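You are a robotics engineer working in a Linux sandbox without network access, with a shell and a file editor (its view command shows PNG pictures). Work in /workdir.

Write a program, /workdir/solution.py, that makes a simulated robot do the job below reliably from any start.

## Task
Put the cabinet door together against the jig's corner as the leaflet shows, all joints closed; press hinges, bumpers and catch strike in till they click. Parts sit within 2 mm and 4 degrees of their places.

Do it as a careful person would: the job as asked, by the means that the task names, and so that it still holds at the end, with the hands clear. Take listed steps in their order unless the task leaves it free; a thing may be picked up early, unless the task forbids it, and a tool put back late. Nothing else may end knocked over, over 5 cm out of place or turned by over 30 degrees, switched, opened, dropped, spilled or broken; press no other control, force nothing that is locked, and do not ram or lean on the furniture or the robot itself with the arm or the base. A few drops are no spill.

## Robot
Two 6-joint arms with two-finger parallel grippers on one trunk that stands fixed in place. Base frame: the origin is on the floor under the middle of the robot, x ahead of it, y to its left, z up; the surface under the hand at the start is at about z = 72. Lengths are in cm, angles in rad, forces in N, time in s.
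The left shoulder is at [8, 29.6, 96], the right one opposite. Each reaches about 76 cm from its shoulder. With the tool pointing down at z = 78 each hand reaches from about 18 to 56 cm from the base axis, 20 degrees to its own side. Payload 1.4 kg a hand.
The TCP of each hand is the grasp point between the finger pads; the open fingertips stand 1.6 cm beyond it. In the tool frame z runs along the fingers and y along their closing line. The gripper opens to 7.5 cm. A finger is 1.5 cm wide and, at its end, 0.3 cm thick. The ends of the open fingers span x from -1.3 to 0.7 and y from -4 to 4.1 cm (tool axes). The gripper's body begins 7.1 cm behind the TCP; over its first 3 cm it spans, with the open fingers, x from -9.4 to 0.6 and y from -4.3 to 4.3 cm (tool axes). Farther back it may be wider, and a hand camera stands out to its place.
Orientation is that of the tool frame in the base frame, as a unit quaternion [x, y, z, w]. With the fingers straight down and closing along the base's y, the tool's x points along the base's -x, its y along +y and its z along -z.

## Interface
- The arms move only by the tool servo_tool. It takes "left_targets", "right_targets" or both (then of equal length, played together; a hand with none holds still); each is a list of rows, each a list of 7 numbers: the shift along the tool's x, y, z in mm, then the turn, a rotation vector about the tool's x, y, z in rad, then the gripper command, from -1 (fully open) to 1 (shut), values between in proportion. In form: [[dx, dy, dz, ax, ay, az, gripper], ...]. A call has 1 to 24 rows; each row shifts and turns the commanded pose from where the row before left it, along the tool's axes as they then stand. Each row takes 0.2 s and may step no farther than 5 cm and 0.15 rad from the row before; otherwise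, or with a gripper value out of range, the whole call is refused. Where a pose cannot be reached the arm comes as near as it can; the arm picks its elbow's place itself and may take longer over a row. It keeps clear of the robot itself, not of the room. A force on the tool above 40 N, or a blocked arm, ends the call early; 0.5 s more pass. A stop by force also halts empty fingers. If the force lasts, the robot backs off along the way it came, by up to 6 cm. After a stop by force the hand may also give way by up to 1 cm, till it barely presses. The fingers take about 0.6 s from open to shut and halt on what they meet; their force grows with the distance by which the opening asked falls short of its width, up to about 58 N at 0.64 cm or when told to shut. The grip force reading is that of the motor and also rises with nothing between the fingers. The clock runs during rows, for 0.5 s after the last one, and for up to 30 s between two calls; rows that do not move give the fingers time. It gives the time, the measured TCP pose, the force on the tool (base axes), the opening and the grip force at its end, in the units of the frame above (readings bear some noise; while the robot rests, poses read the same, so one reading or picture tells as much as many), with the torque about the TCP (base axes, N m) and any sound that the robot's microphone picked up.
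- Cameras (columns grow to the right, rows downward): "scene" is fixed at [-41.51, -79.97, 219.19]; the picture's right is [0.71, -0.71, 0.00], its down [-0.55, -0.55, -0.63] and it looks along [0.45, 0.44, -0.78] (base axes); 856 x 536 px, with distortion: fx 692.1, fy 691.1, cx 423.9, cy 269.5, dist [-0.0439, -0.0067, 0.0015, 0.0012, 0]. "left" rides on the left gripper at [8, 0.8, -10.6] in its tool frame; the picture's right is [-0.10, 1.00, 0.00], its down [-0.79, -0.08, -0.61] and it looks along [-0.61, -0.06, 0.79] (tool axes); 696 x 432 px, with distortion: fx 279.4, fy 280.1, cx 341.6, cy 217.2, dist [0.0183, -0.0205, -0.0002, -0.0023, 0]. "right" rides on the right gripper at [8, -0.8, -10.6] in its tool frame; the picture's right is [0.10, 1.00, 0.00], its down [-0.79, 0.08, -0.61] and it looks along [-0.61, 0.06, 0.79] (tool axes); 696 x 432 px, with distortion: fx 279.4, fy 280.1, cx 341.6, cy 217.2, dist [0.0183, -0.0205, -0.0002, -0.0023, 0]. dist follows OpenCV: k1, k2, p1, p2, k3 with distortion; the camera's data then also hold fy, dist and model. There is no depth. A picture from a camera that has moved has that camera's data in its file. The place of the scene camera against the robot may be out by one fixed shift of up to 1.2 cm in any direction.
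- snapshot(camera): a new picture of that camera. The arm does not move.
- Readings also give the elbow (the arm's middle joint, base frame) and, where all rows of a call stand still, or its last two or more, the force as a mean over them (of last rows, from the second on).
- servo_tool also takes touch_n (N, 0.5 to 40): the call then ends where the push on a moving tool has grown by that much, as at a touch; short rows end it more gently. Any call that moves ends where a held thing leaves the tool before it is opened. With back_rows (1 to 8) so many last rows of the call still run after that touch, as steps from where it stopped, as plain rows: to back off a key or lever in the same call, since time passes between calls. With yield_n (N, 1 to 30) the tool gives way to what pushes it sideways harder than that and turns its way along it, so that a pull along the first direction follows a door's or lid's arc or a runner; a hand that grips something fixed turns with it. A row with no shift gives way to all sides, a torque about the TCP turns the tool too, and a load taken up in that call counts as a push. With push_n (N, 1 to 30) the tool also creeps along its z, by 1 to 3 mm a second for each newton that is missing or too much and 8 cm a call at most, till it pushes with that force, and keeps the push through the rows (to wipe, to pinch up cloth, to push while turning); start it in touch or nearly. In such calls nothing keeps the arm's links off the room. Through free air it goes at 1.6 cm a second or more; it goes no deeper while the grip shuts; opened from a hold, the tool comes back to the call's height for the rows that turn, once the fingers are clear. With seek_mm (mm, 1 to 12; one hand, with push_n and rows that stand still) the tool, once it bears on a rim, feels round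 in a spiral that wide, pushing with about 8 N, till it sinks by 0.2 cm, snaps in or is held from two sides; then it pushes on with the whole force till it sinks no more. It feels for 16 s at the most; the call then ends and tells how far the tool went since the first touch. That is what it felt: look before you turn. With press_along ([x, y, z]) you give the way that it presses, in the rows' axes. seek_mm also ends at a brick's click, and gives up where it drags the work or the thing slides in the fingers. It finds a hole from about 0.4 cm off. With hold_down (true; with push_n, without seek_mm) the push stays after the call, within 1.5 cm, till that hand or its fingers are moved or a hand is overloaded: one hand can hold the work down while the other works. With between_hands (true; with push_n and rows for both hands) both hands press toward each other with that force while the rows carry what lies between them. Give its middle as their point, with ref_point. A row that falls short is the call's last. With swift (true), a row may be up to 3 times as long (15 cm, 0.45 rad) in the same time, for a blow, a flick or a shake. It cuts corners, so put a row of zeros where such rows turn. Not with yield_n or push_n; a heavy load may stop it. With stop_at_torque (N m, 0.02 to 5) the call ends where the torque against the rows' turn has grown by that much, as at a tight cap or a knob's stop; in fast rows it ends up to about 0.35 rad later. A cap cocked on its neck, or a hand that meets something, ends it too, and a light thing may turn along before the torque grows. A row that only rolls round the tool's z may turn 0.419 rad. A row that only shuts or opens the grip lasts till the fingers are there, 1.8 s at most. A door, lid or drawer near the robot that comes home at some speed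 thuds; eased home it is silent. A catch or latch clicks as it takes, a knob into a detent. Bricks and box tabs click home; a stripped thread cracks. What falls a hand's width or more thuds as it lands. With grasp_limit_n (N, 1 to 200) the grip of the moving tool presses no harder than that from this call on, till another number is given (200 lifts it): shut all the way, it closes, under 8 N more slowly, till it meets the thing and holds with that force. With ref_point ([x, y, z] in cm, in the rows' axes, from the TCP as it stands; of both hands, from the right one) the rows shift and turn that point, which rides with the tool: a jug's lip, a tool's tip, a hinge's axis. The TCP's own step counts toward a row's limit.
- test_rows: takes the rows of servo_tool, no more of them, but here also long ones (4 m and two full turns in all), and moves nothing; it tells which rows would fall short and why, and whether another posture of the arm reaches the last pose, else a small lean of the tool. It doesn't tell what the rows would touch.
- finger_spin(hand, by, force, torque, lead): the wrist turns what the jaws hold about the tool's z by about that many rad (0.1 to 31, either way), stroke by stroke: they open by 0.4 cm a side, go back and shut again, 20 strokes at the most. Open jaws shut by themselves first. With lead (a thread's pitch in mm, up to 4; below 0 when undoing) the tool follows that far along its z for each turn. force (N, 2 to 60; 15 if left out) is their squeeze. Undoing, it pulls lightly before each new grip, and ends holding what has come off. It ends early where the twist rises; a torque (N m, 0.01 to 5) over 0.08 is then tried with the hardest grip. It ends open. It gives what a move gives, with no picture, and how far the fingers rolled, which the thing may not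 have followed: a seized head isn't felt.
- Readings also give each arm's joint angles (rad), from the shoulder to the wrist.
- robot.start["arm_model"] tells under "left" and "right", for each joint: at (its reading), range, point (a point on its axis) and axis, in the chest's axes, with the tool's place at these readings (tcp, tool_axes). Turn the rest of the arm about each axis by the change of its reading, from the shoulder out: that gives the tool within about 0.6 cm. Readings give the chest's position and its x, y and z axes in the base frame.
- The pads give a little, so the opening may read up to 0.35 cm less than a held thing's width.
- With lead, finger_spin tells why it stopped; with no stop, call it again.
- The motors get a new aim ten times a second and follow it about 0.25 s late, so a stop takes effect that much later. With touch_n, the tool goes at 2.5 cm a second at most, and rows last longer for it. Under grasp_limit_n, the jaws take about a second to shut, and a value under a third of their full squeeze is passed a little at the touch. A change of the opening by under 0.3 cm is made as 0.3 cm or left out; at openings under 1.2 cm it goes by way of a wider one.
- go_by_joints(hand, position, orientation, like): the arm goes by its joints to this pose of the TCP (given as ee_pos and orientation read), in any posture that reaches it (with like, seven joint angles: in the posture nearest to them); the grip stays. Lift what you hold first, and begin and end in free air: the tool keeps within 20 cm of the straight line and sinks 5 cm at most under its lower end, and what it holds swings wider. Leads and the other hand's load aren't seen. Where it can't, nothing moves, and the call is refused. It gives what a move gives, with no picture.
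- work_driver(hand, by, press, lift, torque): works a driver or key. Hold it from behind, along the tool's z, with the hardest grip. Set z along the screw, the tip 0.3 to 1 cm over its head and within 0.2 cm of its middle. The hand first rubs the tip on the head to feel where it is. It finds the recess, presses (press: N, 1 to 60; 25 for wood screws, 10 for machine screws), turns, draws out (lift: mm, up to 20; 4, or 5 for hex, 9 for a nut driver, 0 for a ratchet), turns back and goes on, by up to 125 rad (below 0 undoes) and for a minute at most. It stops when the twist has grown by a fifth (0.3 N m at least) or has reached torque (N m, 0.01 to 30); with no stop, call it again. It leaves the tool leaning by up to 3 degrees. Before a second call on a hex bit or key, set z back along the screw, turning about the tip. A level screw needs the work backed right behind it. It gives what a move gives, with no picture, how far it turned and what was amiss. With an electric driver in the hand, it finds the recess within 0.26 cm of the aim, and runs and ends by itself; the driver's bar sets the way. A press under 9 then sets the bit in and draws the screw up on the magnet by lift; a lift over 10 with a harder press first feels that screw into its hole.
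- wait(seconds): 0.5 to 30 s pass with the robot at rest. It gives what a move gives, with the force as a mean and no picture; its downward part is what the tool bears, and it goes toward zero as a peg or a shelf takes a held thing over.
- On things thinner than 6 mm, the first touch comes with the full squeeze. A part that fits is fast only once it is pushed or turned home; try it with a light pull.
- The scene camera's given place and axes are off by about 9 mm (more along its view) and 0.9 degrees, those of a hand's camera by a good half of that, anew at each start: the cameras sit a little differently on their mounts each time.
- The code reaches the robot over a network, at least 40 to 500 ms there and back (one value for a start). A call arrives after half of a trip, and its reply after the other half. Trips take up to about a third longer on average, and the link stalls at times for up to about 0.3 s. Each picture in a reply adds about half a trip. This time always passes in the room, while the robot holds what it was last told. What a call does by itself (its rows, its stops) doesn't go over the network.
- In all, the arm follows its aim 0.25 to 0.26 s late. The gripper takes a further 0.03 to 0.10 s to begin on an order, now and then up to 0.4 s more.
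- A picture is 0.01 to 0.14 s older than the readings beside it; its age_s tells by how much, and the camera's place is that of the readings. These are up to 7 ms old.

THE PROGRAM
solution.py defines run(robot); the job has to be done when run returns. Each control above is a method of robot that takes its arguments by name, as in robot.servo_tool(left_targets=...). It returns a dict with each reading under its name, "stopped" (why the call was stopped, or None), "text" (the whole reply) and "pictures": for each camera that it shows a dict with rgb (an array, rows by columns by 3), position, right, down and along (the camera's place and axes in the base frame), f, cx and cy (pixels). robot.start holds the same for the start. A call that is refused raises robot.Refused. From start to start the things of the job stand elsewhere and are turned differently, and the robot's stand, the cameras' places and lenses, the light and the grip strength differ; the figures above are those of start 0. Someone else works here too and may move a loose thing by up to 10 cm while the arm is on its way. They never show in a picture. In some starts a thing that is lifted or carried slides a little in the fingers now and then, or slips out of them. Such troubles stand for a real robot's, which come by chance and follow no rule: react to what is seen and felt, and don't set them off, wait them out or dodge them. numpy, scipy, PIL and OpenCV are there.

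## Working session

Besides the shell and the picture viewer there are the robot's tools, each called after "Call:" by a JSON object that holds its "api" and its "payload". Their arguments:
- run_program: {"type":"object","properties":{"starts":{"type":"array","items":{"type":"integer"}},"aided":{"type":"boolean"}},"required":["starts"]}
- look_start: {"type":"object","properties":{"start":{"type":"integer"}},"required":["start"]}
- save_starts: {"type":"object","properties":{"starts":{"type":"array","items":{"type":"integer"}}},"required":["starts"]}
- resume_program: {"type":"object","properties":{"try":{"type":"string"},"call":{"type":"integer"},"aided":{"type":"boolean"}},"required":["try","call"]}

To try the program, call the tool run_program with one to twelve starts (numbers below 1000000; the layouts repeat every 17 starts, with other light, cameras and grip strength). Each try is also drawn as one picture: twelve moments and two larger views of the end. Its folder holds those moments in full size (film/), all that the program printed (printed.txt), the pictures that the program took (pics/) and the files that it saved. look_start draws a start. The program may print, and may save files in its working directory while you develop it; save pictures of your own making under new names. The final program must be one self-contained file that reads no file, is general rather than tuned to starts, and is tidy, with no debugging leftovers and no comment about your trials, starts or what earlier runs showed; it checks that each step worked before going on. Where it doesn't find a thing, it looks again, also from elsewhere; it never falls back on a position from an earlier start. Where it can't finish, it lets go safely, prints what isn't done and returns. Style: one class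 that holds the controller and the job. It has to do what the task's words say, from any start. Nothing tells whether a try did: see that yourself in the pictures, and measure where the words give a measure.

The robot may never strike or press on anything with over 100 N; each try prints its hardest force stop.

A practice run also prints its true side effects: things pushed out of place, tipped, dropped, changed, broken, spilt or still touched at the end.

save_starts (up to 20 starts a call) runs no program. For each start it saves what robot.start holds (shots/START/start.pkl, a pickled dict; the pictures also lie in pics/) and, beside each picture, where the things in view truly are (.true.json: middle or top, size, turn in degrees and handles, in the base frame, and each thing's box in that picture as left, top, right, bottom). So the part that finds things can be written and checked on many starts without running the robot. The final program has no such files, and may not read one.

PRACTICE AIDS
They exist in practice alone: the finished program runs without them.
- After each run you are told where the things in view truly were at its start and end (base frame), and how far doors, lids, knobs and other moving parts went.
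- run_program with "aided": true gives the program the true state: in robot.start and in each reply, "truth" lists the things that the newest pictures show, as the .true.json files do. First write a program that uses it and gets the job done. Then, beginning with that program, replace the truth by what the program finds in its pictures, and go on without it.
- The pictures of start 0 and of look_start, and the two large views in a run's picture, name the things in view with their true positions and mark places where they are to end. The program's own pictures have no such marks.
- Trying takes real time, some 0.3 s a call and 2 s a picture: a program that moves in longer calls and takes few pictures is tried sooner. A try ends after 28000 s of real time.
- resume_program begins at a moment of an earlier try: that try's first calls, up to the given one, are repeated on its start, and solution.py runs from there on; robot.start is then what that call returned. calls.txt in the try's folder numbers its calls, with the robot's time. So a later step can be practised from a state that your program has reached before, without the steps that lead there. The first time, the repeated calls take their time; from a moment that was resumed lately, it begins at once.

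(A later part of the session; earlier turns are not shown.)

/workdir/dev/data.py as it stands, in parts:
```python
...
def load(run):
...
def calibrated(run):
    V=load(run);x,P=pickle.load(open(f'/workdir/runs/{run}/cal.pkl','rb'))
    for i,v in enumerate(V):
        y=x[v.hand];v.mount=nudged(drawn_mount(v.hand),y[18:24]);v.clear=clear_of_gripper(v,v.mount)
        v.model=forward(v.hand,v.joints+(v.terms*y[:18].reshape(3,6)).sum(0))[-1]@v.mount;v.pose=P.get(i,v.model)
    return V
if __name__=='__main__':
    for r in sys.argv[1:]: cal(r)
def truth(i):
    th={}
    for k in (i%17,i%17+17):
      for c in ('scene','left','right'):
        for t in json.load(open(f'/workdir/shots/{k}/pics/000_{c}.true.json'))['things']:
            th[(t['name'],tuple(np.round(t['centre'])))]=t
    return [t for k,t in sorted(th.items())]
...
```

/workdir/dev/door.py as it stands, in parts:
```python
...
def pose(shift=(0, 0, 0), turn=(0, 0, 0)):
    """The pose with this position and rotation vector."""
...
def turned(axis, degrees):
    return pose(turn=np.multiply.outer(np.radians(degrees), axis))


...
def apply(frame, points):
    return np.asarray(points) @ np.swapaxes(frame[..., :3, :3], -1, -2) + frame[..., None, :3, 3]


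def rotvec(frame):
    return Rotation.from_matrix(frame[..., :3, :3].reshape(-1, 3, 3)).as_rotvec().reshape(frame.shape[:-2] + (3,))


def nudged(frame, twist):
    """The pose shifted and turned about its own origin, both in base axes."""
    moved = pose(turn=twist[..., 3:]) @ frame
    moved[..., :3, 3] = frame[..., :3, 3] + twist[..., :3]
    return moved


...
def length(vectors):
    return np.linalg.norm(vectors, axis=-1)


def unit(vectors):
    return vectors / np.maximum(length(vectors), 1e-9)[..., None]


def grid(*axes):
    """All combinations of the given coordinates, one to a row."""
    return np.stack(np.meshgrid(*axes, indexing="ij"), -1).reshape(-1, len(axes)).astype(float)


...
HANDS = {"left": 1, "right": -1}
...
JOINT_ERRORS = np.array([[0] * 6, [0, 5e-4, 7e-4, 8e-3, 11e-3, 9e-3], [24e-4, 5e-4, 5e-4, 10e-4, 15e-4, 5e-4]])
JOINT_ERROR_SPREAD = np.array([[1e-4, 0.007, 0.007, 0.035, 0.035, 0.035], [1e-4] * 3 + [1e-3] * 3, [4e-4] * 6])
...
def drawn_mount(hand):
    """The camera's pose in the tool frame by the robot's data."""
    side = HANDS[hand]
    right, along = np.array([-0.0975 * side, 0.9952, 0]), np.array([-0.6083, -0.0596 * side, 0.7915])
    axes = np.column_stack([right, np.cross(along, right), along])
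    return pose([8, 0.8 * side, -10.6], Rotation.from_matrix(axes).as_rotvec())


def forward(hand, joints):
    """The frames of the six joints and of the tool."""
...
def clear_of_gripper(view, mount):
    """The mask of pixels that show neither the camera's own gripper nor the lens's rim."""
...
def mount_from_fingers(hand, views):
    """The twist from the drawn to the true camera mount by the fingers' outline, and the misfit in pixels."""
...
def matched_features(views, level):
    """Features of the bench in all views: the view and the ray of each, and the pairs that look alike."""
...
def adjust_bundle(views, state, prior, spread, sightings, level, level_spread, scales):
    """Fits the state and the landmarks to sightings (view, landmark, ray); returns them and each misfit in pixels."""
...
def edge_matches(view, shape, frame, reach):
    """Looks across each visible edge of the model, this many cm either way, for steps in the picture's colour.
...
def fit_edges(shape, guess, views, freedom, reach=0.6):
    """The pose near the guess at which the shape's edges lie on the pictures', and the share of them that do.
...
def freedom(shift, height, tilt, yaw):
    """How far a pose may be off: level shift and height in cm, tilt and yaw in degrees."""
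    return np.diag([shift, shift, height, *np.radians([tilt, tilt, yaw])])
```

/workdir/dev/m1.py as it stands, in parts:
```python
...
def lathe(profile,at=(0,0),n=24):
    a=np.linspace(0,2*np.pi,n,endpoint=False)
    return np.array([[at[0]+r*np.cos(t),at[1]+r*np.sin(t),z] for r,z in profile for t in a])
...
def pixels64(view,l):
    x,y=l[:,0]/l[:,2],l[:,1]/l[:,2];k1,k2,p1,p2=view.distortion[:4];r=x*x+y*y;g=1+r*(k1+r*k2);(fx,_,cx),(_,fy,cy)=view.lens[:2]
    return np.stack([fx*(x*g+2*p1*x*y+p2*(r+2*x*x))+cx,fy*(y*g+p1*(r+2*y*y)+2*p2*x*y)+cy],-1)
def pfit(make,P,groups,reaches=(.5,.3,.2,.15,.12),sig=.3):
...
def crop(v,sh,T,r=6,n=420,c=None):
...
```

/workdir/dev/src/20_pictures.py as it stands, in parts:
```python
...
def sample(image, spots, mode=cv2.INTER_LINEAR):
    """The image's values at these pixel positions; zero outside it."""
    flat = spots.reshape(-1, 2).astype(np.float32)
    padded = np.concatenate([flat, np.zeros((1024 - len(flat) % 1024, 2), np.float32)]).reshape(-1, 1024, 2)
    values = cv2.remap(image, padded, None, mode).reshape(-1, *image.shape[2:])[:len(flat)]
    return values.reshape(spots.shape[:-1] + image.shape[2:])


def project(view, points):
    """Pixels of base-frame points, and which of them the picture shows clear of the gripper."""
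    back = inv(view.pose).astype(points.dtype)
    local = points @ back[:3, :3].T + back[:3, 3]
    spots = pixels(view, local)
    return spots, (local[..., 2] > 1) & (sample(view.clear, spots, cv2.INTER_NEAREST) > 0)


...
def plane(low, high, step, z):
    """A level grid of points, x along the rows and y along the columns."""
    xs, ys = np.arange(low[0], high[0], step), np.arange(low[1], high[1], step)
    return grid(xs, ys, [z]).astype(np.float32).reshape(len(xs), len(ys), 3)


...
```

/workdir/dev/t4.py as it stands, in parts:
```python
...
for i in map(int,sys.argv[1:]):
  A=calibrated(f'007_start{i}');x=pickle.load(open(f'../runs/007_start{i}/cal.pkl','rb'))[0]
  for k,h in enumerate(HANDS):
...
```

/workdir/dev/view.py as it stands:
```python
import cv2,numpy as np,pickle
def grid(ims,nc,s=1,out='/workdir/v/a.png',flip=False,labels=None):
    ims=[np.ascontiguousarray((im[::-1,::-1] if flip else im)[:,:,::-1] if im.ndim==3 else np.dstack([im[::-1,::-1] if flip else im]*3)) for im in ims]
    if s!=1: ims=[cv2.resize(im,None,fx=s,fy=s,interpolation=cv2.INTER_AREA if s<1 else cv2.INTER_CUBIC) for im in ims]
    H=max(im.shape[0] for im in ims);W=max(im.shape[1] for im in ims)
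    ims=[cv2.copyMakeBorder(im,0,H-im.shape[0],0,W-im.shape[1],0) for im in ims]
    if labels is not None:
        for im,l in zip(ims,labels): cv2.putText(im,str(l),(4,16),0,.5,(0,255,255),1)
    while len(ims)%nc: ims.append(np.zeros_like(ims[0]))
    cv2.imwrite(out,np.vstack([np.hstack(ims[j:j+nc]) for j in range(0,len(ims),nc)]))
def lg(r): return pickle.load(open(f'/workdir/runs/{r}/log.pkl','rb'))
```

View /workdir/v/a.png

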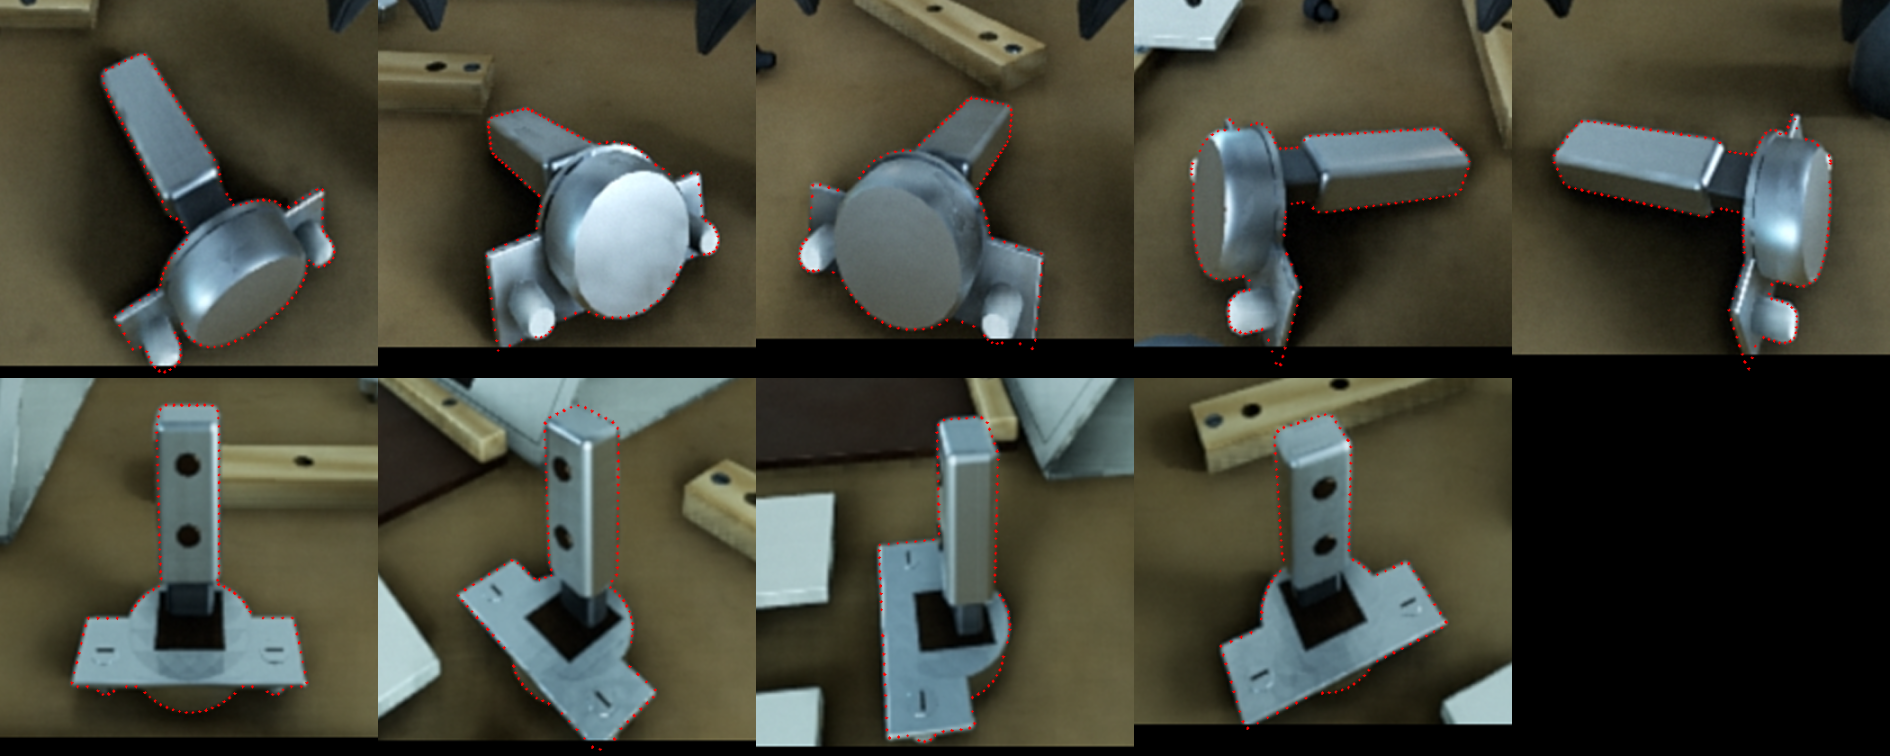

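```bash
cd /workdir/dev; python -c "
from m1 import *
V=calibrated('006_start16')
def bump(p): return [lathe([(p.r,0),(p.r,p.h-p.c),(p.rt,p.h)]),lathe([(p.sb,-p.l),(p.s,-p.l+p.st),(p.s,0)],n=16)]
def search(sh,VV,T0):
    best=[]
    for dx in np.arange(-4,1,.5):
      for dy in np.arange(-2,2.1,.5):
        T,q=fit_edges(sh,pose([dx,dy,0])@T0,VV,freedom(1,.3,3,5),.6);best.append((q,dx,dy,T))
    best.sort(key=lambda a:-a[0]);print([(round(b[0],2),b[1],b[2]) for b in best[:5]]);return best[0][3]
BP=dict(r=.7,h=1.1,c=.2,rt=.55,sb=.3,l=.9,s=.39,st=.15);SP=dict(r=.9,h=1.0,c=.05,rt=.85,sb=.3,l=.8,s=.39,st=.15)
mk=lambda P:SimpleNamespace(pieces=bump(SimpleNamespace(**P)),rims=None,tint=None)
T=search(mk(BP),V[29:32],pose([34.3,-36.8,72.7])@turned(Z,-22)@turned(X,90));
sh,(T,)=pfit(bump,BP,[(T,V[29:32])],(.3,.2,.15,.1,.1),.1);print(T)
ims=[crop(v,sh,T,1.8) for v in V[29:32]]
T=search(mk(SP),V[32:34],pose([44.2,-1.6,73.4]));
sh,(T,)=pfit(bump,SP,[(T,V[32:34])],(.3,.2,.15,.1,.1),.1);print(T)
show(ims+[crop(v,sh,T,1.8) for v in V[32:34]],5,.9)
"
```

```text
[(np.float64(0.5), np.float64(-1.0), np.float64(1.5)), (np.float64(0.5), np.float64(-1.5), np.float64(1.5)), (np.float64(0.5), np.float64(-2.0), np.float64(1.0)), (np.float64(0.41), np.float64(-1.5), np.float64(1.0)), (np.float64(0.36), np.float64(-2.0), np.float64(1.5))]
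0.3 med 0.63
0.2 med 0.39
0.15 med 0.46
0.1 med 0.37
0.1 med 0.37
{'r': 0.665, 'h': 1.07, 'c': 0.432, 'rt': 0.571, 'sb': 0.372, 'l': 0.897, 's': 0.491, 'st': 0.163}
[[  0.888   0.316  -0.334  32.914]
 [ -0.338  -0.044  -0.94  -35.48 ]
 [ -0.311   0.948   0.068  72.576]
 [  0.      0.      0.      1.   ]]
[(np.float64(0.91), np.float64(-1.5), np.float64(0.5)), (np.float64(0.9), np.float64(-1.5), np.float64(1.0)), (np.float64(0.89), np.float64(-2.0), np.float64(1.0)), (np.float64(0.67), np.float64(-1.5), np.float64(1.5)), (np.float64(0.62), np.float64(-1.0), np.float64(1.5))]
0.3 med 0.24
0.2 med 0.28
0.15 med 0.25
0.1 med 0.24
0.1 med 0.25
{'r': 0.922, 'h': 0.967, 'c': 0.069, 'rt': 0.848, 'sb': 0.366, 'l': 0.817, 's': 0.414, 'st': 0.107}
[[ 0.999 -0.033  0.004 42.837]
 [ 0.033  0.999  0.017 -0.444]
 [-0.005 -0.017  1.    73.347]
 [ 0.     0.     0.     1.   ]]
```

View /workdir/v/a.png

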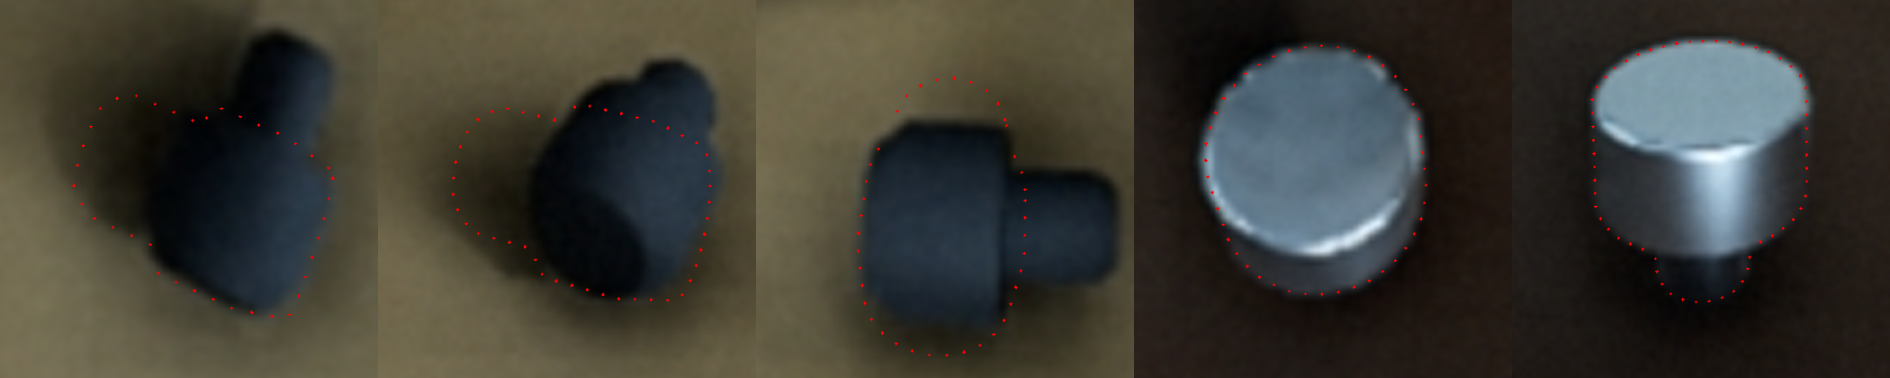

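```bash
cd /workdir/dev; python -c "
from m1 import *
V=calibrated('006_start16')
def bump(p): return [lathe([(p.r,0),(p.r,p.h-p.c),(p.rt,p.h)]),lathe([(p.sb,-p.l),(p.s,-p.l+p.st),(p.s,0)],n=16)]
BP=dict(r=.7,h=1.1,c=.25,rt=.48,sb=.3,l=.9,s=.39,st=.15)
mk=lambda P:SimpleNamespace(pieces=bump(SimpleNamespace(**P)),rims=None,tint=None)
r=[fit_edges(mk(BP),pose([33,-35.6,72.6])@turned(Z,a)@turned(X,90),V[29:32],freedom(1,.3,3,15),.6) for a in range(0,360,20)];print([round(q,2) for _,q in r])
T=max(r,key=lambda a:a[1])[0]
sh,(T,)=pfit(bump,BP,[(T,V[29:32])],(.3,.2,.15,.1,.1),.1);print(T)
ims=[crop(v,sh,T,1.8) for v in V[29:32]]
def ortho(v,lo,hi,st,z):
    P=plane(lo,hi,st,z);s,ok=project(v,P);return (sample(v.rgb,s,cv2.INTER_CUBIC)*ok[...,None])[::-1,::-1]
show(ims,5,.9)
show([V[i].rgb for i in (34,35,36,37,44,48,49)],3,.9,'/workdir/v/b.png',flip=True)
"
```

```text
[np.float64(0.45), np.float64(0.44), np.float64(0.46), np.float64(0.43), np.float64(0.42), np.float64(0.39), np.float64(0.33), np.float64(0.47), np.float64(0.36), np.float64(0.42), np.float64(0.39), np.float64(0.41), np.float64(0.62), np.float64(0.58), np.float64(0.39), np.float64(0.47), np.float64(0.4), np.float64(0.44)]
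0.3 med 0.35
0.2 med 0.33
0.15 med 0.24
0.1 med 0.22
0.1 med 0.22
{'r': 0.734, 'h': 1.075, 'c': 0.237, 'rt': 0.546, 'sb': 0.301, 'l': 0.94, 's': 0.412, 'st': 0.156}
[[ -0.322  -0.291  -0.901  33.345]
 [ -0.766  -0.479   0.428 -35.696]
 [ -0.556   0.829  -0.068  72.311]
 [  0.      0.      0.      1.   ]]
```

View /workdir/v/a.png

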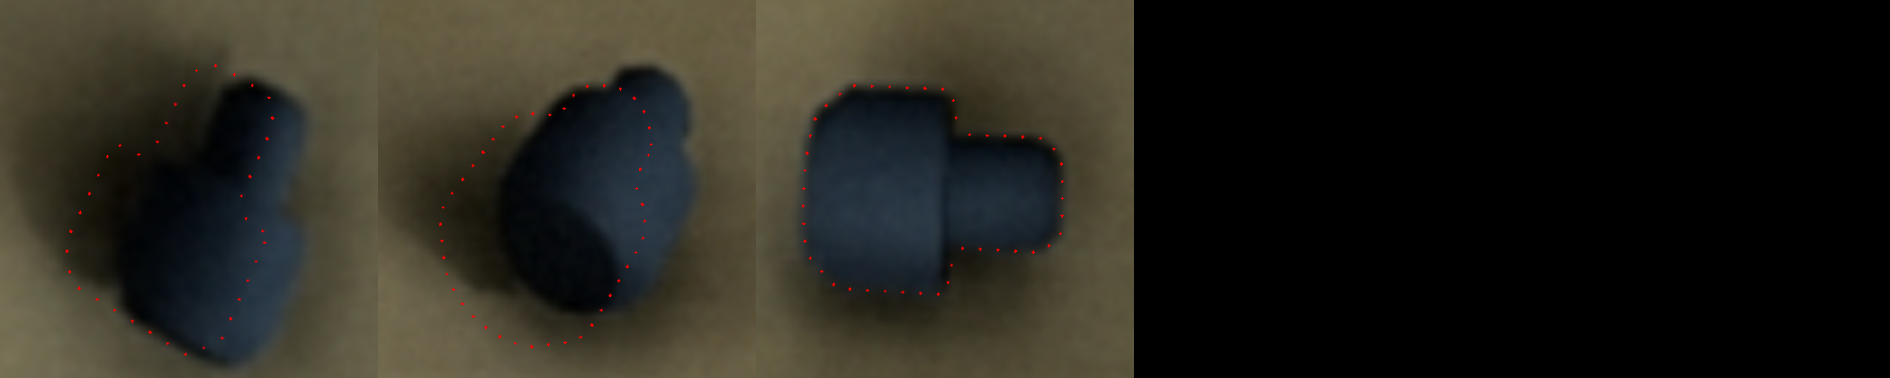

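View /workdir/v/b.png

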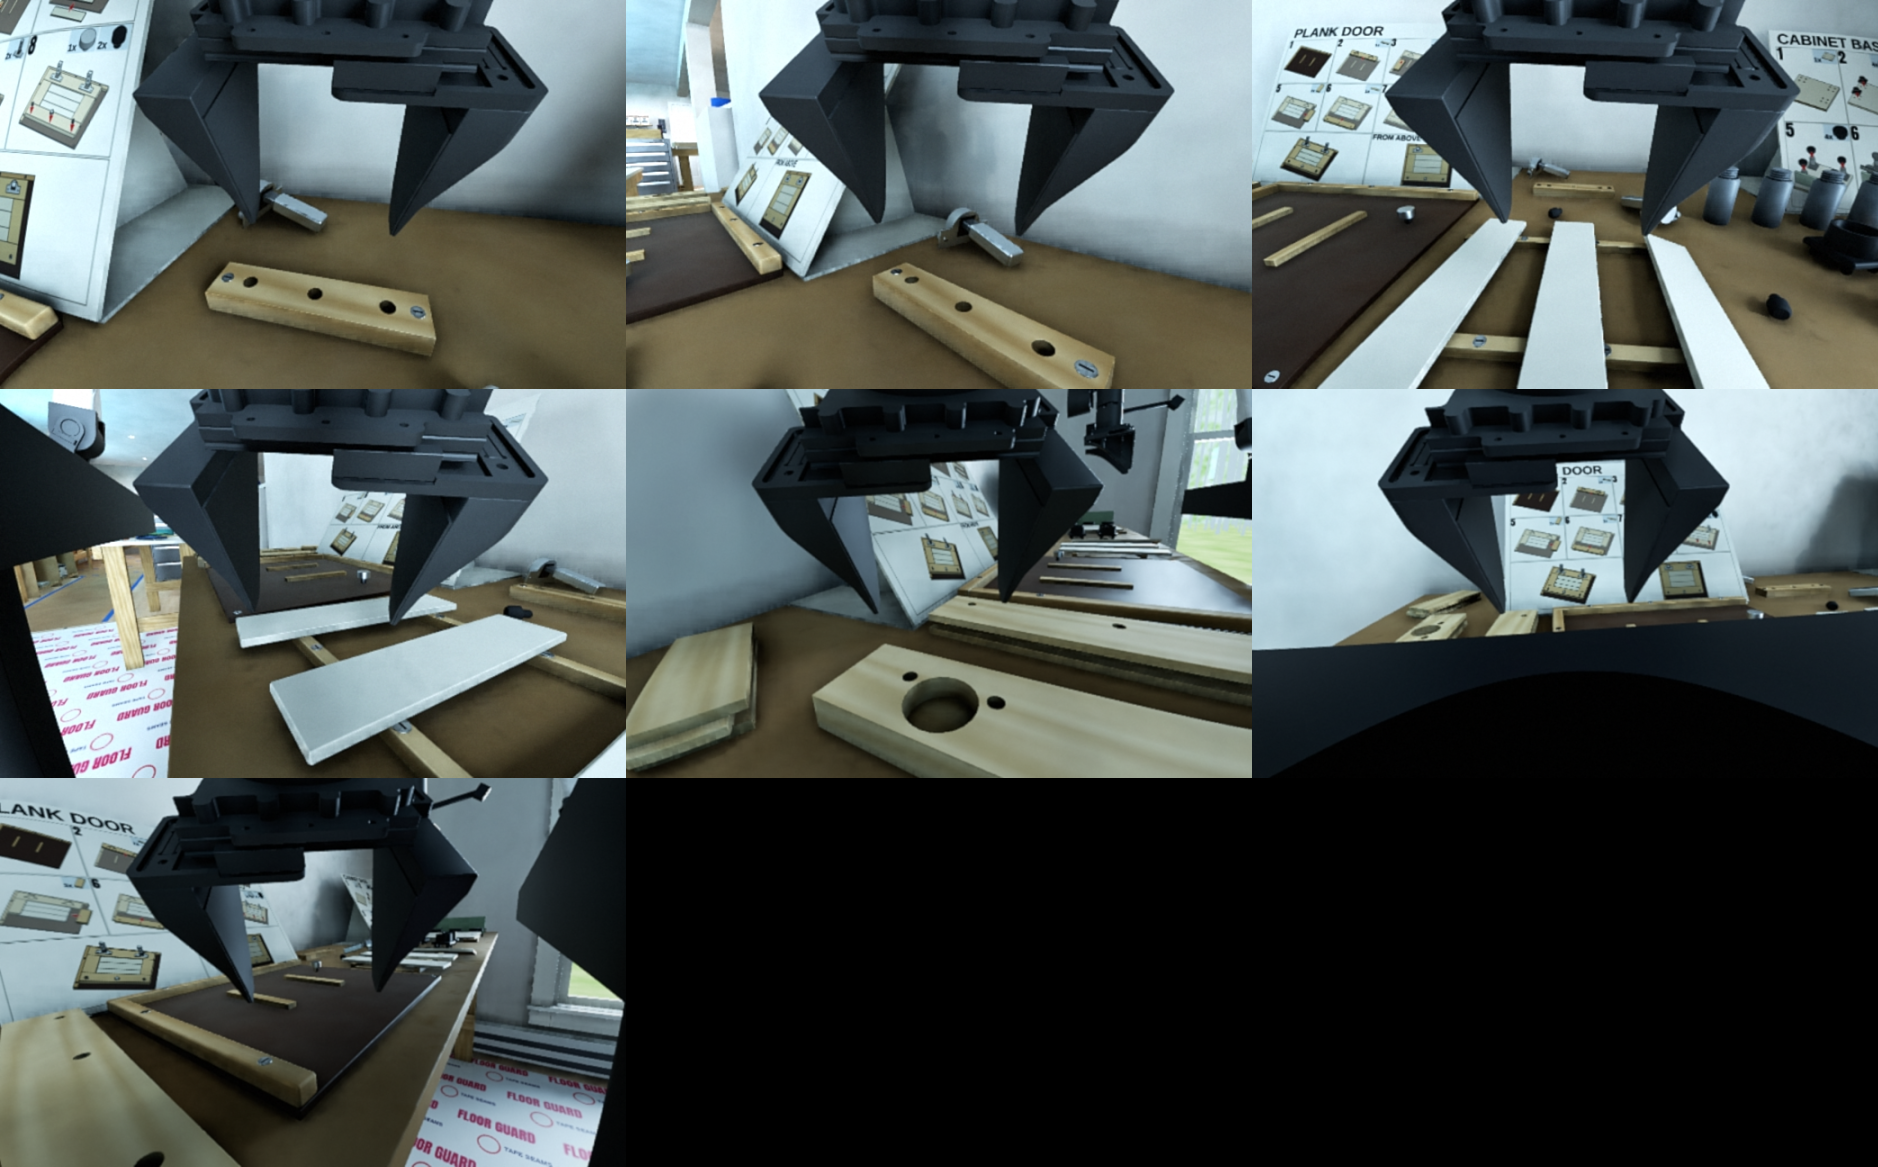

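```bash
cd /workdir/dev; cat > m2.py <<'E'
from m1 import *
def ortho(v,T,lo,hi,st,z):
    P=apply(T,plane(lo,hi,st,z)).astype(np.float32);s,ok=project(v,P);return np.where(ok[...,None],sample(v.rgb,s,cv2.INTER_CUBIC).astype(np.float32),np.nan)
def gridded(im,lo,st,step=1):
    im=np.nan_to_num(im).clip(0,255).astype(np.uint8).copy()
    for k in range(2):
        for a in np.arange(np.ceil(lo[k]/step)*step,lo[k]+st*im.shape[k],step):
            i=int(round((a-lo[k])/st));c=(255,0,0) if round(a/step)%5==0 else (0,255,255)
            if i<im.shape[k]:
                if k==0: im[i,::6]=c
                else: im[::6,i]=c
    return im[::-1,::-1]
def rect(x0,x1,y0,y1,z): return [[x0,y0,z],[x1,y0,z],[x1,y1,z],[x0,y1,z]]
def circ(x,y,r,z,n=24): return [[x+r*np.cos(-a),y+r*np.sin(-a),z] for a in np.arange(n)*2*np.pi/n]
def rfit(make,P,groups,reaches=(.4,.25,.15,.12),sig=.3,tint=[.6,.6,.4],free=[1,1,1,1,1,1]):
    names=list(P);p0=np.array([P[k] for k in names],float);p=p0.copy();Ts=[g[0] for g in groups];free=np.array(free)
    def edges(p):
        out=[]
        for poly,ref in zip(make(SimpleNamespace(**dict(zip(names,p)))),make(SimpleNamespace(**P))):
            poly=np.array(poly,float);ref=np.array(ref,float)
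            for i in range(len(poly) if len(poly)>2 else 1):
                a,b=poly[i],poly[(i+1)%len(poly)];L=length(ref[i]-ref[(i+1)%len(ref)])
                for f in (np.linspace(.25/L,1-.25/L,int(L/.45)+1) if L>.75 else [.5]): out.append([a+(b-a)*f,unit(b-a)])
        return np.array(out)
    for reach in reaches:
        E=edges(p);sh=SimpleNamespace(rims=E,tint=np.array(tint));M=[]
        for j,(T,g) in enumerate(zip(Ts,groups)):
            for v in g[1]:
                seen=project(v,apply(T,E[:,0]))[1]
                if not seen.any(): continue
                e,s,n,f,st=edge_matches(v,sh,T,reach);w=st*np.exp(-.5*(f/(np.abs(f).max()*.6))**2);k=w.argmax(1);r=np.arange(len(k));ok=st[r,k]>.3
                M.append((j,v,np.flatnonzero(seen)[ok],(s+n*f[r,k][:,None])[ok].astype(float),n[ok]))
        def res(x):
            E=edges(x[:len(p)]);out=[(x[:len(p)]-p0)/sig,x[len(p):]*.5];TT=[nudged(T,x[len(p)+6*j:][:6]*free) for j,T in enumerate(Ts)]
            for j,v,I,q,n in M: out.append(((pixels64(v,apply(inv(v.pose)@TT[j],E[I,0]))-q)*n).sum(1))
            return np.concatenate(out)
        r=optimize.least_squares(res,np.r_[p,np.zeros(6*len(Ts))],lambda x:optimize.approx_fprime(x,res,1e-4),loss='cauchy',f_scale=max(.5,reach*3),max_nfev=10)
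        p=r.x[:len(p)];Ts=[nudged(T,r.x[len(p)+6*j:][:6]*free) for j,T in enumerate(Ts)]
    print('med',np.median(abs(r.fun)).round(2),{k:round(float(a),3) for k,a in zip(names,p)})
    return SimpleNamespace(rims=edges(p),tint=np.array(tint)),Ts
def rough(sh,T0,V,h):
    c=np.array([6,30*HANDS[h],0])
    r=max([fit_edges(sh,pose(c)@turned(Z,a)@pose(-c)@T0,V,freedom(1,.4,.3,2),1.) for a in np.arange(-3,3.1,1)],key=lambda a:a[1]);return r
E
python -c "
from m2 import *
for run,i in [('006_start16',16),('007_start0',0),('007_start3',3),('007_start9',9)]:
  V=[v for v in calibrated(run) if v.hand=='left' and v.tag!='finger']
  for t in truth(i):
    T0=pose(t['centre'])@turned(Z,t['yaw'])@pose([0,0,.95])
    if t['name']=='hinge stile':
        P=dict(L=14,W=2.75,cx=8,cy=.55,r=1.77,dx=2.3,dy=-.4,dr=.41);mk=lambda p:[rect(-p.L,p.L,-p.W,p.W,0)]+[circ(s*p.cx,p.cy,p.r,0) for s in(-1,1)]+[circ(s*p.cx+u*p.dx,p.dy,p.dr,0,10) for s in(-1,1) for u in(-1,1)];sh=SimpleNamespace(rims=rim(rect(-14,14,-2.75,2.75,0)),tint=np.array([.6,.6,.4]))
    elif t['name']=='catch stile':
        P=dict(L=14,W=2.75,cx=11.5,cy=-.95,my=-.95,dr=.41);mk=lambda p:[rect(-p.L,p.L,-p.W,p.W,0)]+[circ(s*p.cx,p.cy if s else p.my,p.dr,0,10) for s in(-1,0,1)];sh=SimpleNamespace(rims=rim(rect(-14,14,-2.75,2.75,0)),tint=np.array([.6,.6,.4]))
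    elif t['name']=='door rail':
        P=dict(L=6,W=2.5);mk=lambda p:[rect(-p.W,p.W,-p.L,p.L,0)];sh=SimpleNamespace(rims=rim(rect(-2.5,2.5,-6,6,0)),tint=np.array([.6,.6,.4]))
    else: continue
    T,q=rough(sh,T0,V,'left');print(run,t['name'],round(q,2),end=' ');sh,(T,)=rfit(mk,P,[(T,V)]);print('   ',T[:3,3],T[:3,2])
"
```

```text
006_start16 catch stile 0.79 med 0.18 {'L': 14.002, 'W': 2.761, 'cx': 11.496, 'cy': -1.002, 'my': -0.999, 'dr': 0.412}
    [37.467 30.666 73.241] [0.026 0.003 1.   ]
006_start16 door rail 0.81 med 0.14 {'L': 5.995, 'W': 2.516}
    [30.166 49.269 73.382] [0.027 0.005 1.   ]
006_start16 door rail 0.2 med 0.32 {'L': 5.76, 'W': 2.586}
    [64.173 43.009 72.434] [0.041 0.015 0.999]
006_start16 hinge stile 0.63 med 0.23 {'L': 14.507, 'W': 2.773, 'cx': 8.017, 'cy': 0.954, 'r': 1.849, 'dx': 2.487, 'dy': -0.635, 'dr': 0.462}
    [39.512 41.092 73.175] [ 0.026 -0.001  1.   ]
007_start0 catch stile 0.79 med 0.16 {'L': 14.08, 'W': 2.747, 'cx': 11.6, 'cy': -1.613, 'my': -0.764, 'dr': 0.412}
    [32.293 27.942 73.667] [ 0.016 -0.005  1.   ]
007_start0 door rail 0.96 med 0.17 {'L': 6.005, 'W': 2.533}
    [27.347 50.172 73.692] [0.015 0.007 1.   ]
007_start0 door rail 0.61 med 0.18 {'L': 6.0, 'W': 2.525}
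    [46.202 49.037 73.381] [0.018 0.005 1.   ]
007_start0 hinge stile 0.97 med 0.12 {'L': 14.021, 'W': 2.775, 'cx': 8.001, 'cy': 0.51, 'r': 1.75, 'dx': 2.347, 'dy': -0.443, 'dr': 0.393}
    [37.985 38.805 73.583] [ 0.016 -0.001  1.   ]
007_start3 catch stile 0.98 med 0.15 {'L': 13.987, 'W': 2.755, 'cx': 11.462, 'cy': -1.003, 'my': -0.998, 'dr': 0.408}
    [47.307 26.603 73.838] [0.012 0.005 1.   ]
007_start3 door rail 0.96 med 0.18 {'L': 6.009, 'W': 2.513}
    [43.316 45.738 73.828] [ 0.012 -0.005  1.   ]
007_start3 door rail 0.92 med 0.14 {'L': 6.028, 'W': 2.533}
    [62.665 44.725 73.561] [ 0.014 -0.001  1.   ]
007_start3 hinge stile 0.96 med 0.14 {'L': 14.013, 'W': 2.78, 'cx': 7.995, 'cy': 0.509, 'r': 1.754, 'dx': 2.351, 'dy': -0.447, 'dr': 0.391}
    [51.934 35.74  73.751] [ 0.014 -0.002  1.   ]
007_start9 catch stile 0.86 med 0.17 {'L': 13.682, 'W': 2.773, 'cx': 11.938, 'cy': -1.534, 'my': -0.681, 'dr': 0.394}
    [37.595 35.542 73.87 ] [ 0.017 -0.001  1.   ]
007_start9 door rail 0.7 med 0.17 {'L': 5.976, 'W': 2.557}
    [32.336 55.451 73.859] [0.012 0.01  1.   ]
007_start9 door rail 0.6 med 0.14 {'L': 6.063, 'W': 2.52}
    [62.475 51.839 73.374] [0.021 0.    1.   ]
007_start9 hinge stile 0.8 med 0.19 {'L': 13.773, 'W': 2.772, 'cx': 8.042, 'cy': 0.973, 'r': 1.86, 'dx': 2.284, 'dy': -0.683, 'dr': 0.491}
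    [40.592 43.682 73.81 ] [0.016 0.    1.   ]
```

```bash
cd /workdir/dev; cat > m3.py <<'E'
from data import *
import door
def bundle(views, mount, mount_spread, level,spreadj=JOINT_ERROR_SPREAD):
    prior = np.r_[JOINT_ERRORS.ravel(), mount, np.zeros(6 * len(views))]
    spread = np.r_[spreadj.ravel(), mount_spread, np.tile(np.repeat([0.03, 0.0008], 3), len(views))]
    owners, directions, pairs = matched_features(views, level)
    ends = pairs.ravel()
    sightings = owners[ends], np.arange(len(ends)) // 2, directions[ends]
    state, points, misfit = adjust_bundle(views, prior, prior, spread, sightings, level, 1.0, np.geomspace(60, 3, 9))
    pairs = pairs[(misfit.reshape(-1, 2).max(1) < 2.5) & (np.abs(points[:, 2] - level) < 3)]
    tracks = connected_components(sparse.coo_matrix((np.ones(len(pairs)), pairs.T), (len(owners),) * 2), False)[1]
    sizes, seen_from = np.bincount(tracks), np.bincount(np.unique(np.column_stack([tracks, owners]), axis=0)[:, 0])
    keep = ((sizes >= 3) & (sizes == seen_from))[tracks]
    sightings = owners[keep], np.unique(tracks[keep], return_inverse=True)[1], directions[keep]
    return state,prior,spread,sightings
if __name__=='__main__':
  out={}
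  for i in range(12):
    V=load(f'007_start{i}')
    for h in HANDS:
        m,e=mount_from_fingers(h,[v for v in V if v.hand==h and v.tag=='finger' and v.opening>3]);M=nudged(drawn_mount(h),m)
        S=[v for v in V if v.hand==h and v.tag=='survey']
        for v in S: v.clear=clear_of_gripper(v,M);v.pose=forward(h,v.joints)[-1]@M
        b=bundle(S,m,np.r_[.015,.015,.02,.0007,.0007,.001],73.)
        out[i,h]=([SimpleNamespace(hand=h,terms=v.terms,joints=v.joints,lens=v.lens) for v in S],)+b
  pickle.dump(out,open('bund.pkl','wb'))
E
time python m3.py; cat > m4.py <<'E'
from data import *
B=pickle.load(open('bund.pkl','rb'));scales = np.r_[np.geomspace(4, 0.6, 6), [0.6] * 5]
import matplotlib; matplotlib.use('Agg')
E
python m4.py; python -c "
from data import *
B=pickle.load(open('bund.pkl','rb'));scales = np.r_[np.geomspace(4, 0.6, 6), [0.6] * 5]
for (i,h),(S,st,pr,sp,si) in B.items():
    x,P,mis=adjust_bundle(S,st,pr,sp,si,73,100.,scales)
    c=P[:,:2].mean(0);G=grid(np.arange(-.04,.04,.001),np.arange(-.04,.04,.001));Hh=P[:,2]-G@(P[:,:2]-c).T
    sc=[(ndimage.gaussian_filter1d(np.histogram(z,200,(70,76))[0].astype(float),1.5)**2).sum() for z in Hh];k=np.argmax(sc)
    hh=ndimage.gaussian_filter1d(np.histogram(Hh[k],200,(70,76))[0].astype(float),1.5);pk=[j for j in range(1,199) if hh[j]>hh[j-1] and hh[j]>=hh[j+1] and hh[j]>2]
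    print(i,h,len(P),'tilt',G[k].round(3),'peaks',[(round(70+.03*j+.015,2),int(hh[j])) for j in pk],'off',np.degrees(x[1:3]).round(2),'comp',(x[7:12]*1e3).round(2))
"
```

```text
0 left 66 tilt [-0.017  0.   ] peaks [(73.47, 4)] off [0.06 0.39] comp [ 0.49  0.71  8.31 11.13  9.  ]
0 right 61 tilt [-0.011  0.013] peaks [(73.02, 4)] off [ 0.25 -0.19] comp [ 0.5   0.7   8.5  11.34  9.  ]
1 left 92 tilt [-0.021  0.004] peaks [(72.83, 8)] off [0.48 0.18] comp [ 0.49  0.69  7.65 11.15  9.  ]
1 right 83 tilt [-0.012  0.004] peaks [(72.69, 5)] off [ 0.54 -0.06] comp [ 0.56  0.71  8.26 11.16  9.  ]
2 left 83 tilt [-0.016  0.002] peaks [(73.25, 6)] off [ 0.29 -0.12] comp [ 0.53  0.71  8.22 11.37  9.  ]
2 right 78 tilt [0.019 0.006] peaks [(73.61, 5), (73.86, 2), (74.06, 2)] off [-0.34 -0.55] comp [ 0.45  0.7   8.62 11.16  9.  ]
3 left 96 tilt [-0.012 -0.005] peaks [(73.77, 9)] off [ 0.02 -0.44] comp [ 0.53  0.71  8.42 11.29  9.  ]
3 right 73 tilt [ 0.    -0.002] peaks [(72.62, 4)] off [0.53 0.26] comp [ 0.55  0.73  8.66 10.97  9.  ]
4 left 70 tilt [-0.021 -0.002] peaks [(73.11, 6)] off [ 0.39 -0.03] comp [ 0.54  0.7   8.06 11.13  9.  ]
4 right 79 tilt [0.014 0.003] peaks [(72.89, 4), (73.14, 2), (73.34, 2)] off [0.04 0.18] comp [ 0.52  0.71  8.44 11.27  9.  ]
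5 left 85 tilt [-0.008 -0.004] peaks [(73.5, 4)] off [ 0.06 -0.36] comp [ 0.49  0.7   8.14 11.37  9.  ]
5 right 85 tilt [-0.001 -0.001] peaks [(72.98, 6)] off [-0.19  0.07] comp [ 0.5   0.71  8.46 11.44  9.  ]
6 left 82 tilt [-0.014  0.006] peaks [(73.53, 5)] off [ 0.22 -0.51] comp [ 0.5   0.69  7.95 11.02  9.  ]
6 right 65 tilt [-0.007  0.007] peaks [(72.92, 4)] off [0.18 0.53] comp [ 0.51  0.71  8.41 11.58  9.  ]
7 left 70 tilt [-0.017  0.001] peaks [(73.38, 6)] off [ 0.33 -0.2 ] comp [ 0.52  0.71  7.94 11.28  9.  ]
7 right 81 tilt [-0.006  0.012] peaks [(72.59, 4)] off [ 0.41 -0.19] comp [ 0.55  0.71  8.02 11.08  9.  ]
8 left 70 tilt [-0.014 -0.001] peaks [(73.73, 7)] off [-0.24 -0.16] comp [ 0.5   0.71  8.59 11.02  9.  ]
8 right 40 tilt [-0.008  0.011] peaks [(73.53, 3)] off [-0.05 -0.36] comp [ 0.52  0.7   8.15 11.26  9.  ]
9 left 76 tilt [-0.018 -0.002] peaks [(73.7, 6)] off [0.13 0.15] comp [ 0.5   0.71  8.44 11.25  9.  ]
9 right 79 tilt [0.006 0.03 ] peaks [(73.14, 3), (73.38, 5)] off [-0.06 -0.28] comp [ 0.49  0.7   8.87 11.26  9.  ]
10 left 87 tilt [-0.015  0.006] peaks [(73.25, 2), (73.5, 7)] off [ 0.22 -0.12] comp [ 0.52  0.71  7.59 11.37  9.  ]
10 right 61 tilt [ 0.001 -0.019] peaks [(72.89, 4)] off [-0.15 -0.53] comp [ 0.5   0.69  7.86 11.32  9.  ]
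11 left 98 tilt [-0.014 -0.003] peaks [(73.31, 5)] off [0.1  0.06] comp [ 0.51  0.71  8.18 11.07  9.  ]
11 right 72 tilt [0.005 0.02 ] peaks [(72.59, 4)] off [ 0.26 -0.03] comp [ 0.54  0.71  7.92 10.84  9.  ]
real	1m46.626s
user	1m36.567s
sys	0m8.369s
Traceback (most recent call last):
  File "/workdir/dev/m4.py", line 3, in <module>
    import matplotlib; matplotlib.use('Agg')
    ^^^^^^^^^^^^^^^^^
ModuleNotFoundError: No module named 'matplotlib'
```

```bash
cd /workdir/dev; cat > m5.py <<'E'
from m2 import *
CORN={0:(45,23.5),1:(55,18.5),2:(55,18.5),3:(60,18.5),4:(50,13.5),7:(50,13.5),5:(45,28.5),6:(45,13.5),8:(50,28.5),9:(50,28.5),10:(55,33.5),11:(45,33.5),12:(50,23.5),14:(50,23.5),16:(50,23.5)}
if __name__=='__main__':
    V=[v for v in calibrated('007_start7') if v.hand=='left' and v.tag=='survey']
    T=pose([50,13.5,72.4])@turned(Y,.9)
    im=np.nanmedian([ortho(v,T,[-29,-35],[6,6],.04,.3) for v in V],0)
    show([gridded(255*(im/255)**.6,[-29,-35],.04)],1,1)
E
python m5.py 2>/dev/null
```

```text
(no output)
```

View /workdir/v/a.png

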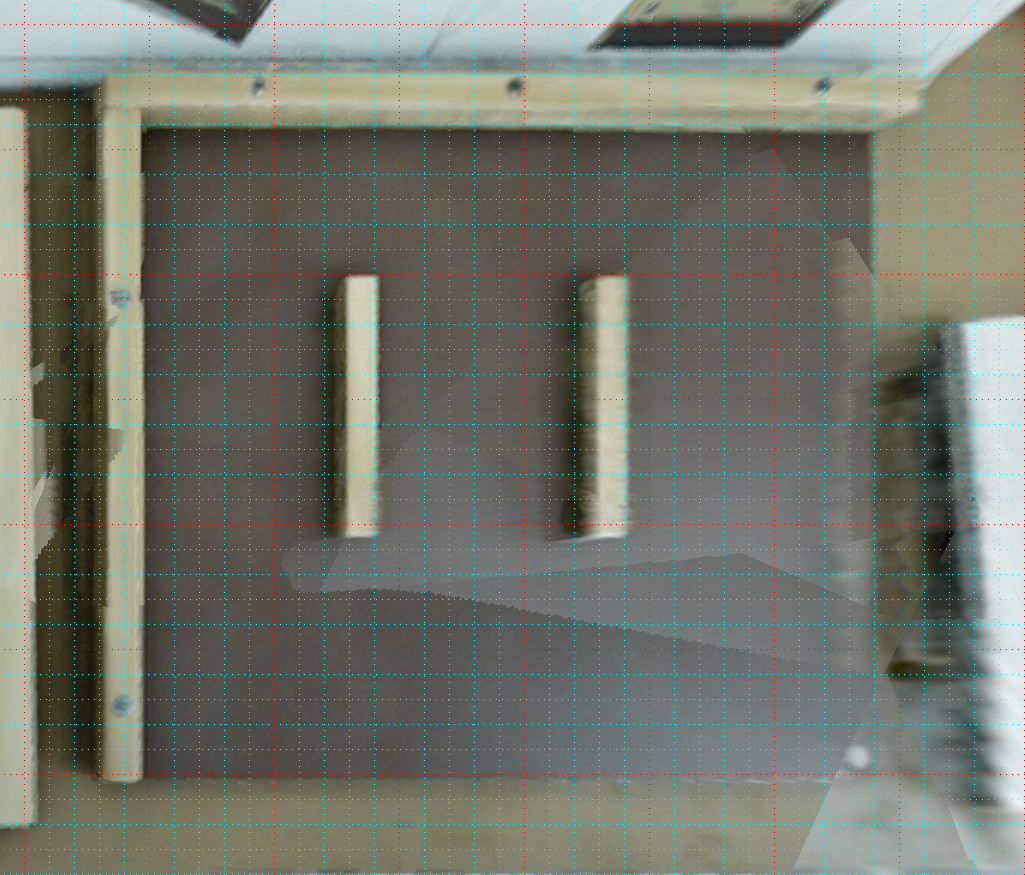

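```bash
cd /workdir/dev; cat > m6.py <<'E'
from m5 import *
def jig(p): return [rect(p.s0,p.s1,y-p.sw,y+p.sw,p.hs) for y in (p.ya,p.yb)]+[[[p.nx,-.5,0],[p.nx,-28,0]],[[-24,p.ry,0],[-1,p.ry,0]],[[0,-1,0],[0,-28,0]]]
JP=dict(s0=-16.4,s1=-5.9,sw=.6,hs=.62,ya=-9,yb=-19,nx=-26,ry=-29.5)
def mkrims(polys):
    return np.concatenate([rim(q) if len(q)>2 else rim(q)[:len(rim(q))//2] for q in polys])
if __name__=='__main__':
  sh=SimpleNamespace(rims=mkrims(jig(SimpleNamespace(**JP))[:2]),tint=np.array([.6,.6,.4]));out={}
  for i in range(12):
    A=calibrated(f'007_start{i}')
    for h in HANDS:
        V=[v for v in A if v.hand==h and v.tag=='survey'];T0=pose([*CORN[i],72.4])@turned(Y,.7)
        r=max([fit_edges(sh,pose([dx,dy,0])@T0,V,freedom(1,.4,.3,2),1.) for dx in(-1.2,0,1.2) for dy in (-2,-1,0,1,2)],key=lambda a:a[1]);out[i,h]=r[0];print(i,h,round(r[1],2),r[0][:3,3],np.degrees(rotvec(r[0])))
  pickle.dump(out,open('jig0.pkl','wb'))
E
time python m6.py; python -c "
from m6 import *
J=pickle.load(open('jig0.pkl','rb'));ims=[]
for i,h in [(0,'left'),(0,'right'),(7,'right'),(3,'left')]:
    V=[v for v in calibrated(f'007_start{i}') if v.hand==h and v.tag=='survey']
    im=np.nanmedian([ortho(v,J[i,h],[-28,-33],[4,4],.05,0) for v in V],0);ims.append(gridded(255*(im/255)**.6,[-28,-33],.05))
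show(ims,2)
" 2>/dev/null
```

```text
0 left 0.99 [45.356 23.519 72.216] [-0.024  0.907 -0.385]
0 right 0.94 [45.556 24.599 72.305] [0.246 0.942 0.815]
1 left 0.97 [56.723 19.797 71.49 ] [0.067 0.984 0.497]
1 right 0.86 [55.159 19.871 72.023] [0.175 0.883 0.156]
2 left 0.98 [56.213 19.553 71.986] [0.099 0.845 0.51 ]
2 right 0.94 [55.732 18.327 73.015] [ 0.104  0.453 -0.593]
3 left 0.96 [60.597 19.261 72.481] [0.141 0.616 0.252]
3 right 0.9 [59.179 18.932 72.108] [0.266 1.195 0.004]
4 left 0.97 [51.495 14.043 71.745] [-0.06   1.112  0.125]
4 right 0.94 [51.391 13.413 72.127] [-0.009  0.8   -0.567]
5 left 0.74 [46.404 28.46  72.25 ] [-0.31   0.269  0.204]
5 right 0.89 [46.93  29.011 72.146] [-0.034  0.804 -0.096]
6 left 0.98 [46.679 14.175 72.301] [0.085 0.525 0.139]
6 right 0.92 [44.431 14.004 72.24 ] [0.06  0.991 0.42 ]
7 left 0.96 [50.883 13.926 71.979] [-0.046  0.999 -0.075]
7 right 0.87 [51.519 14.415 71.778] [-0.106  1.09   0.217]
8 left 0.95 [51.213 29.945 72.332] [-0.009  0.727  0.508]
8 right 0.8 [49.753 28.692 72.484] [-0.072  0.864 -0.439]
9 left 0.99 [49.325 28.99  72.406] [-0.03   0.917  0.074]
9 right 0.91 [50.156 29.028 72.705] [0.291 0.813 0.403]
10 left 0.97 [55.423 34.167 72.143] [0.241 0.976 0.296]
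10 right 0.75 [56.972 33.948 72.201] [ 0.127  0.582 -0.179]
11 left 0.98 [46.986 33.279 72.006] [-0.162  0.847 -0.67 ]
11 right 0.94 [46.435 33.689 72.132] [ 0.207  0.927 -0.3  ]
real	1m2.683s
user	0m58.210s
sys	0m0.472s
```

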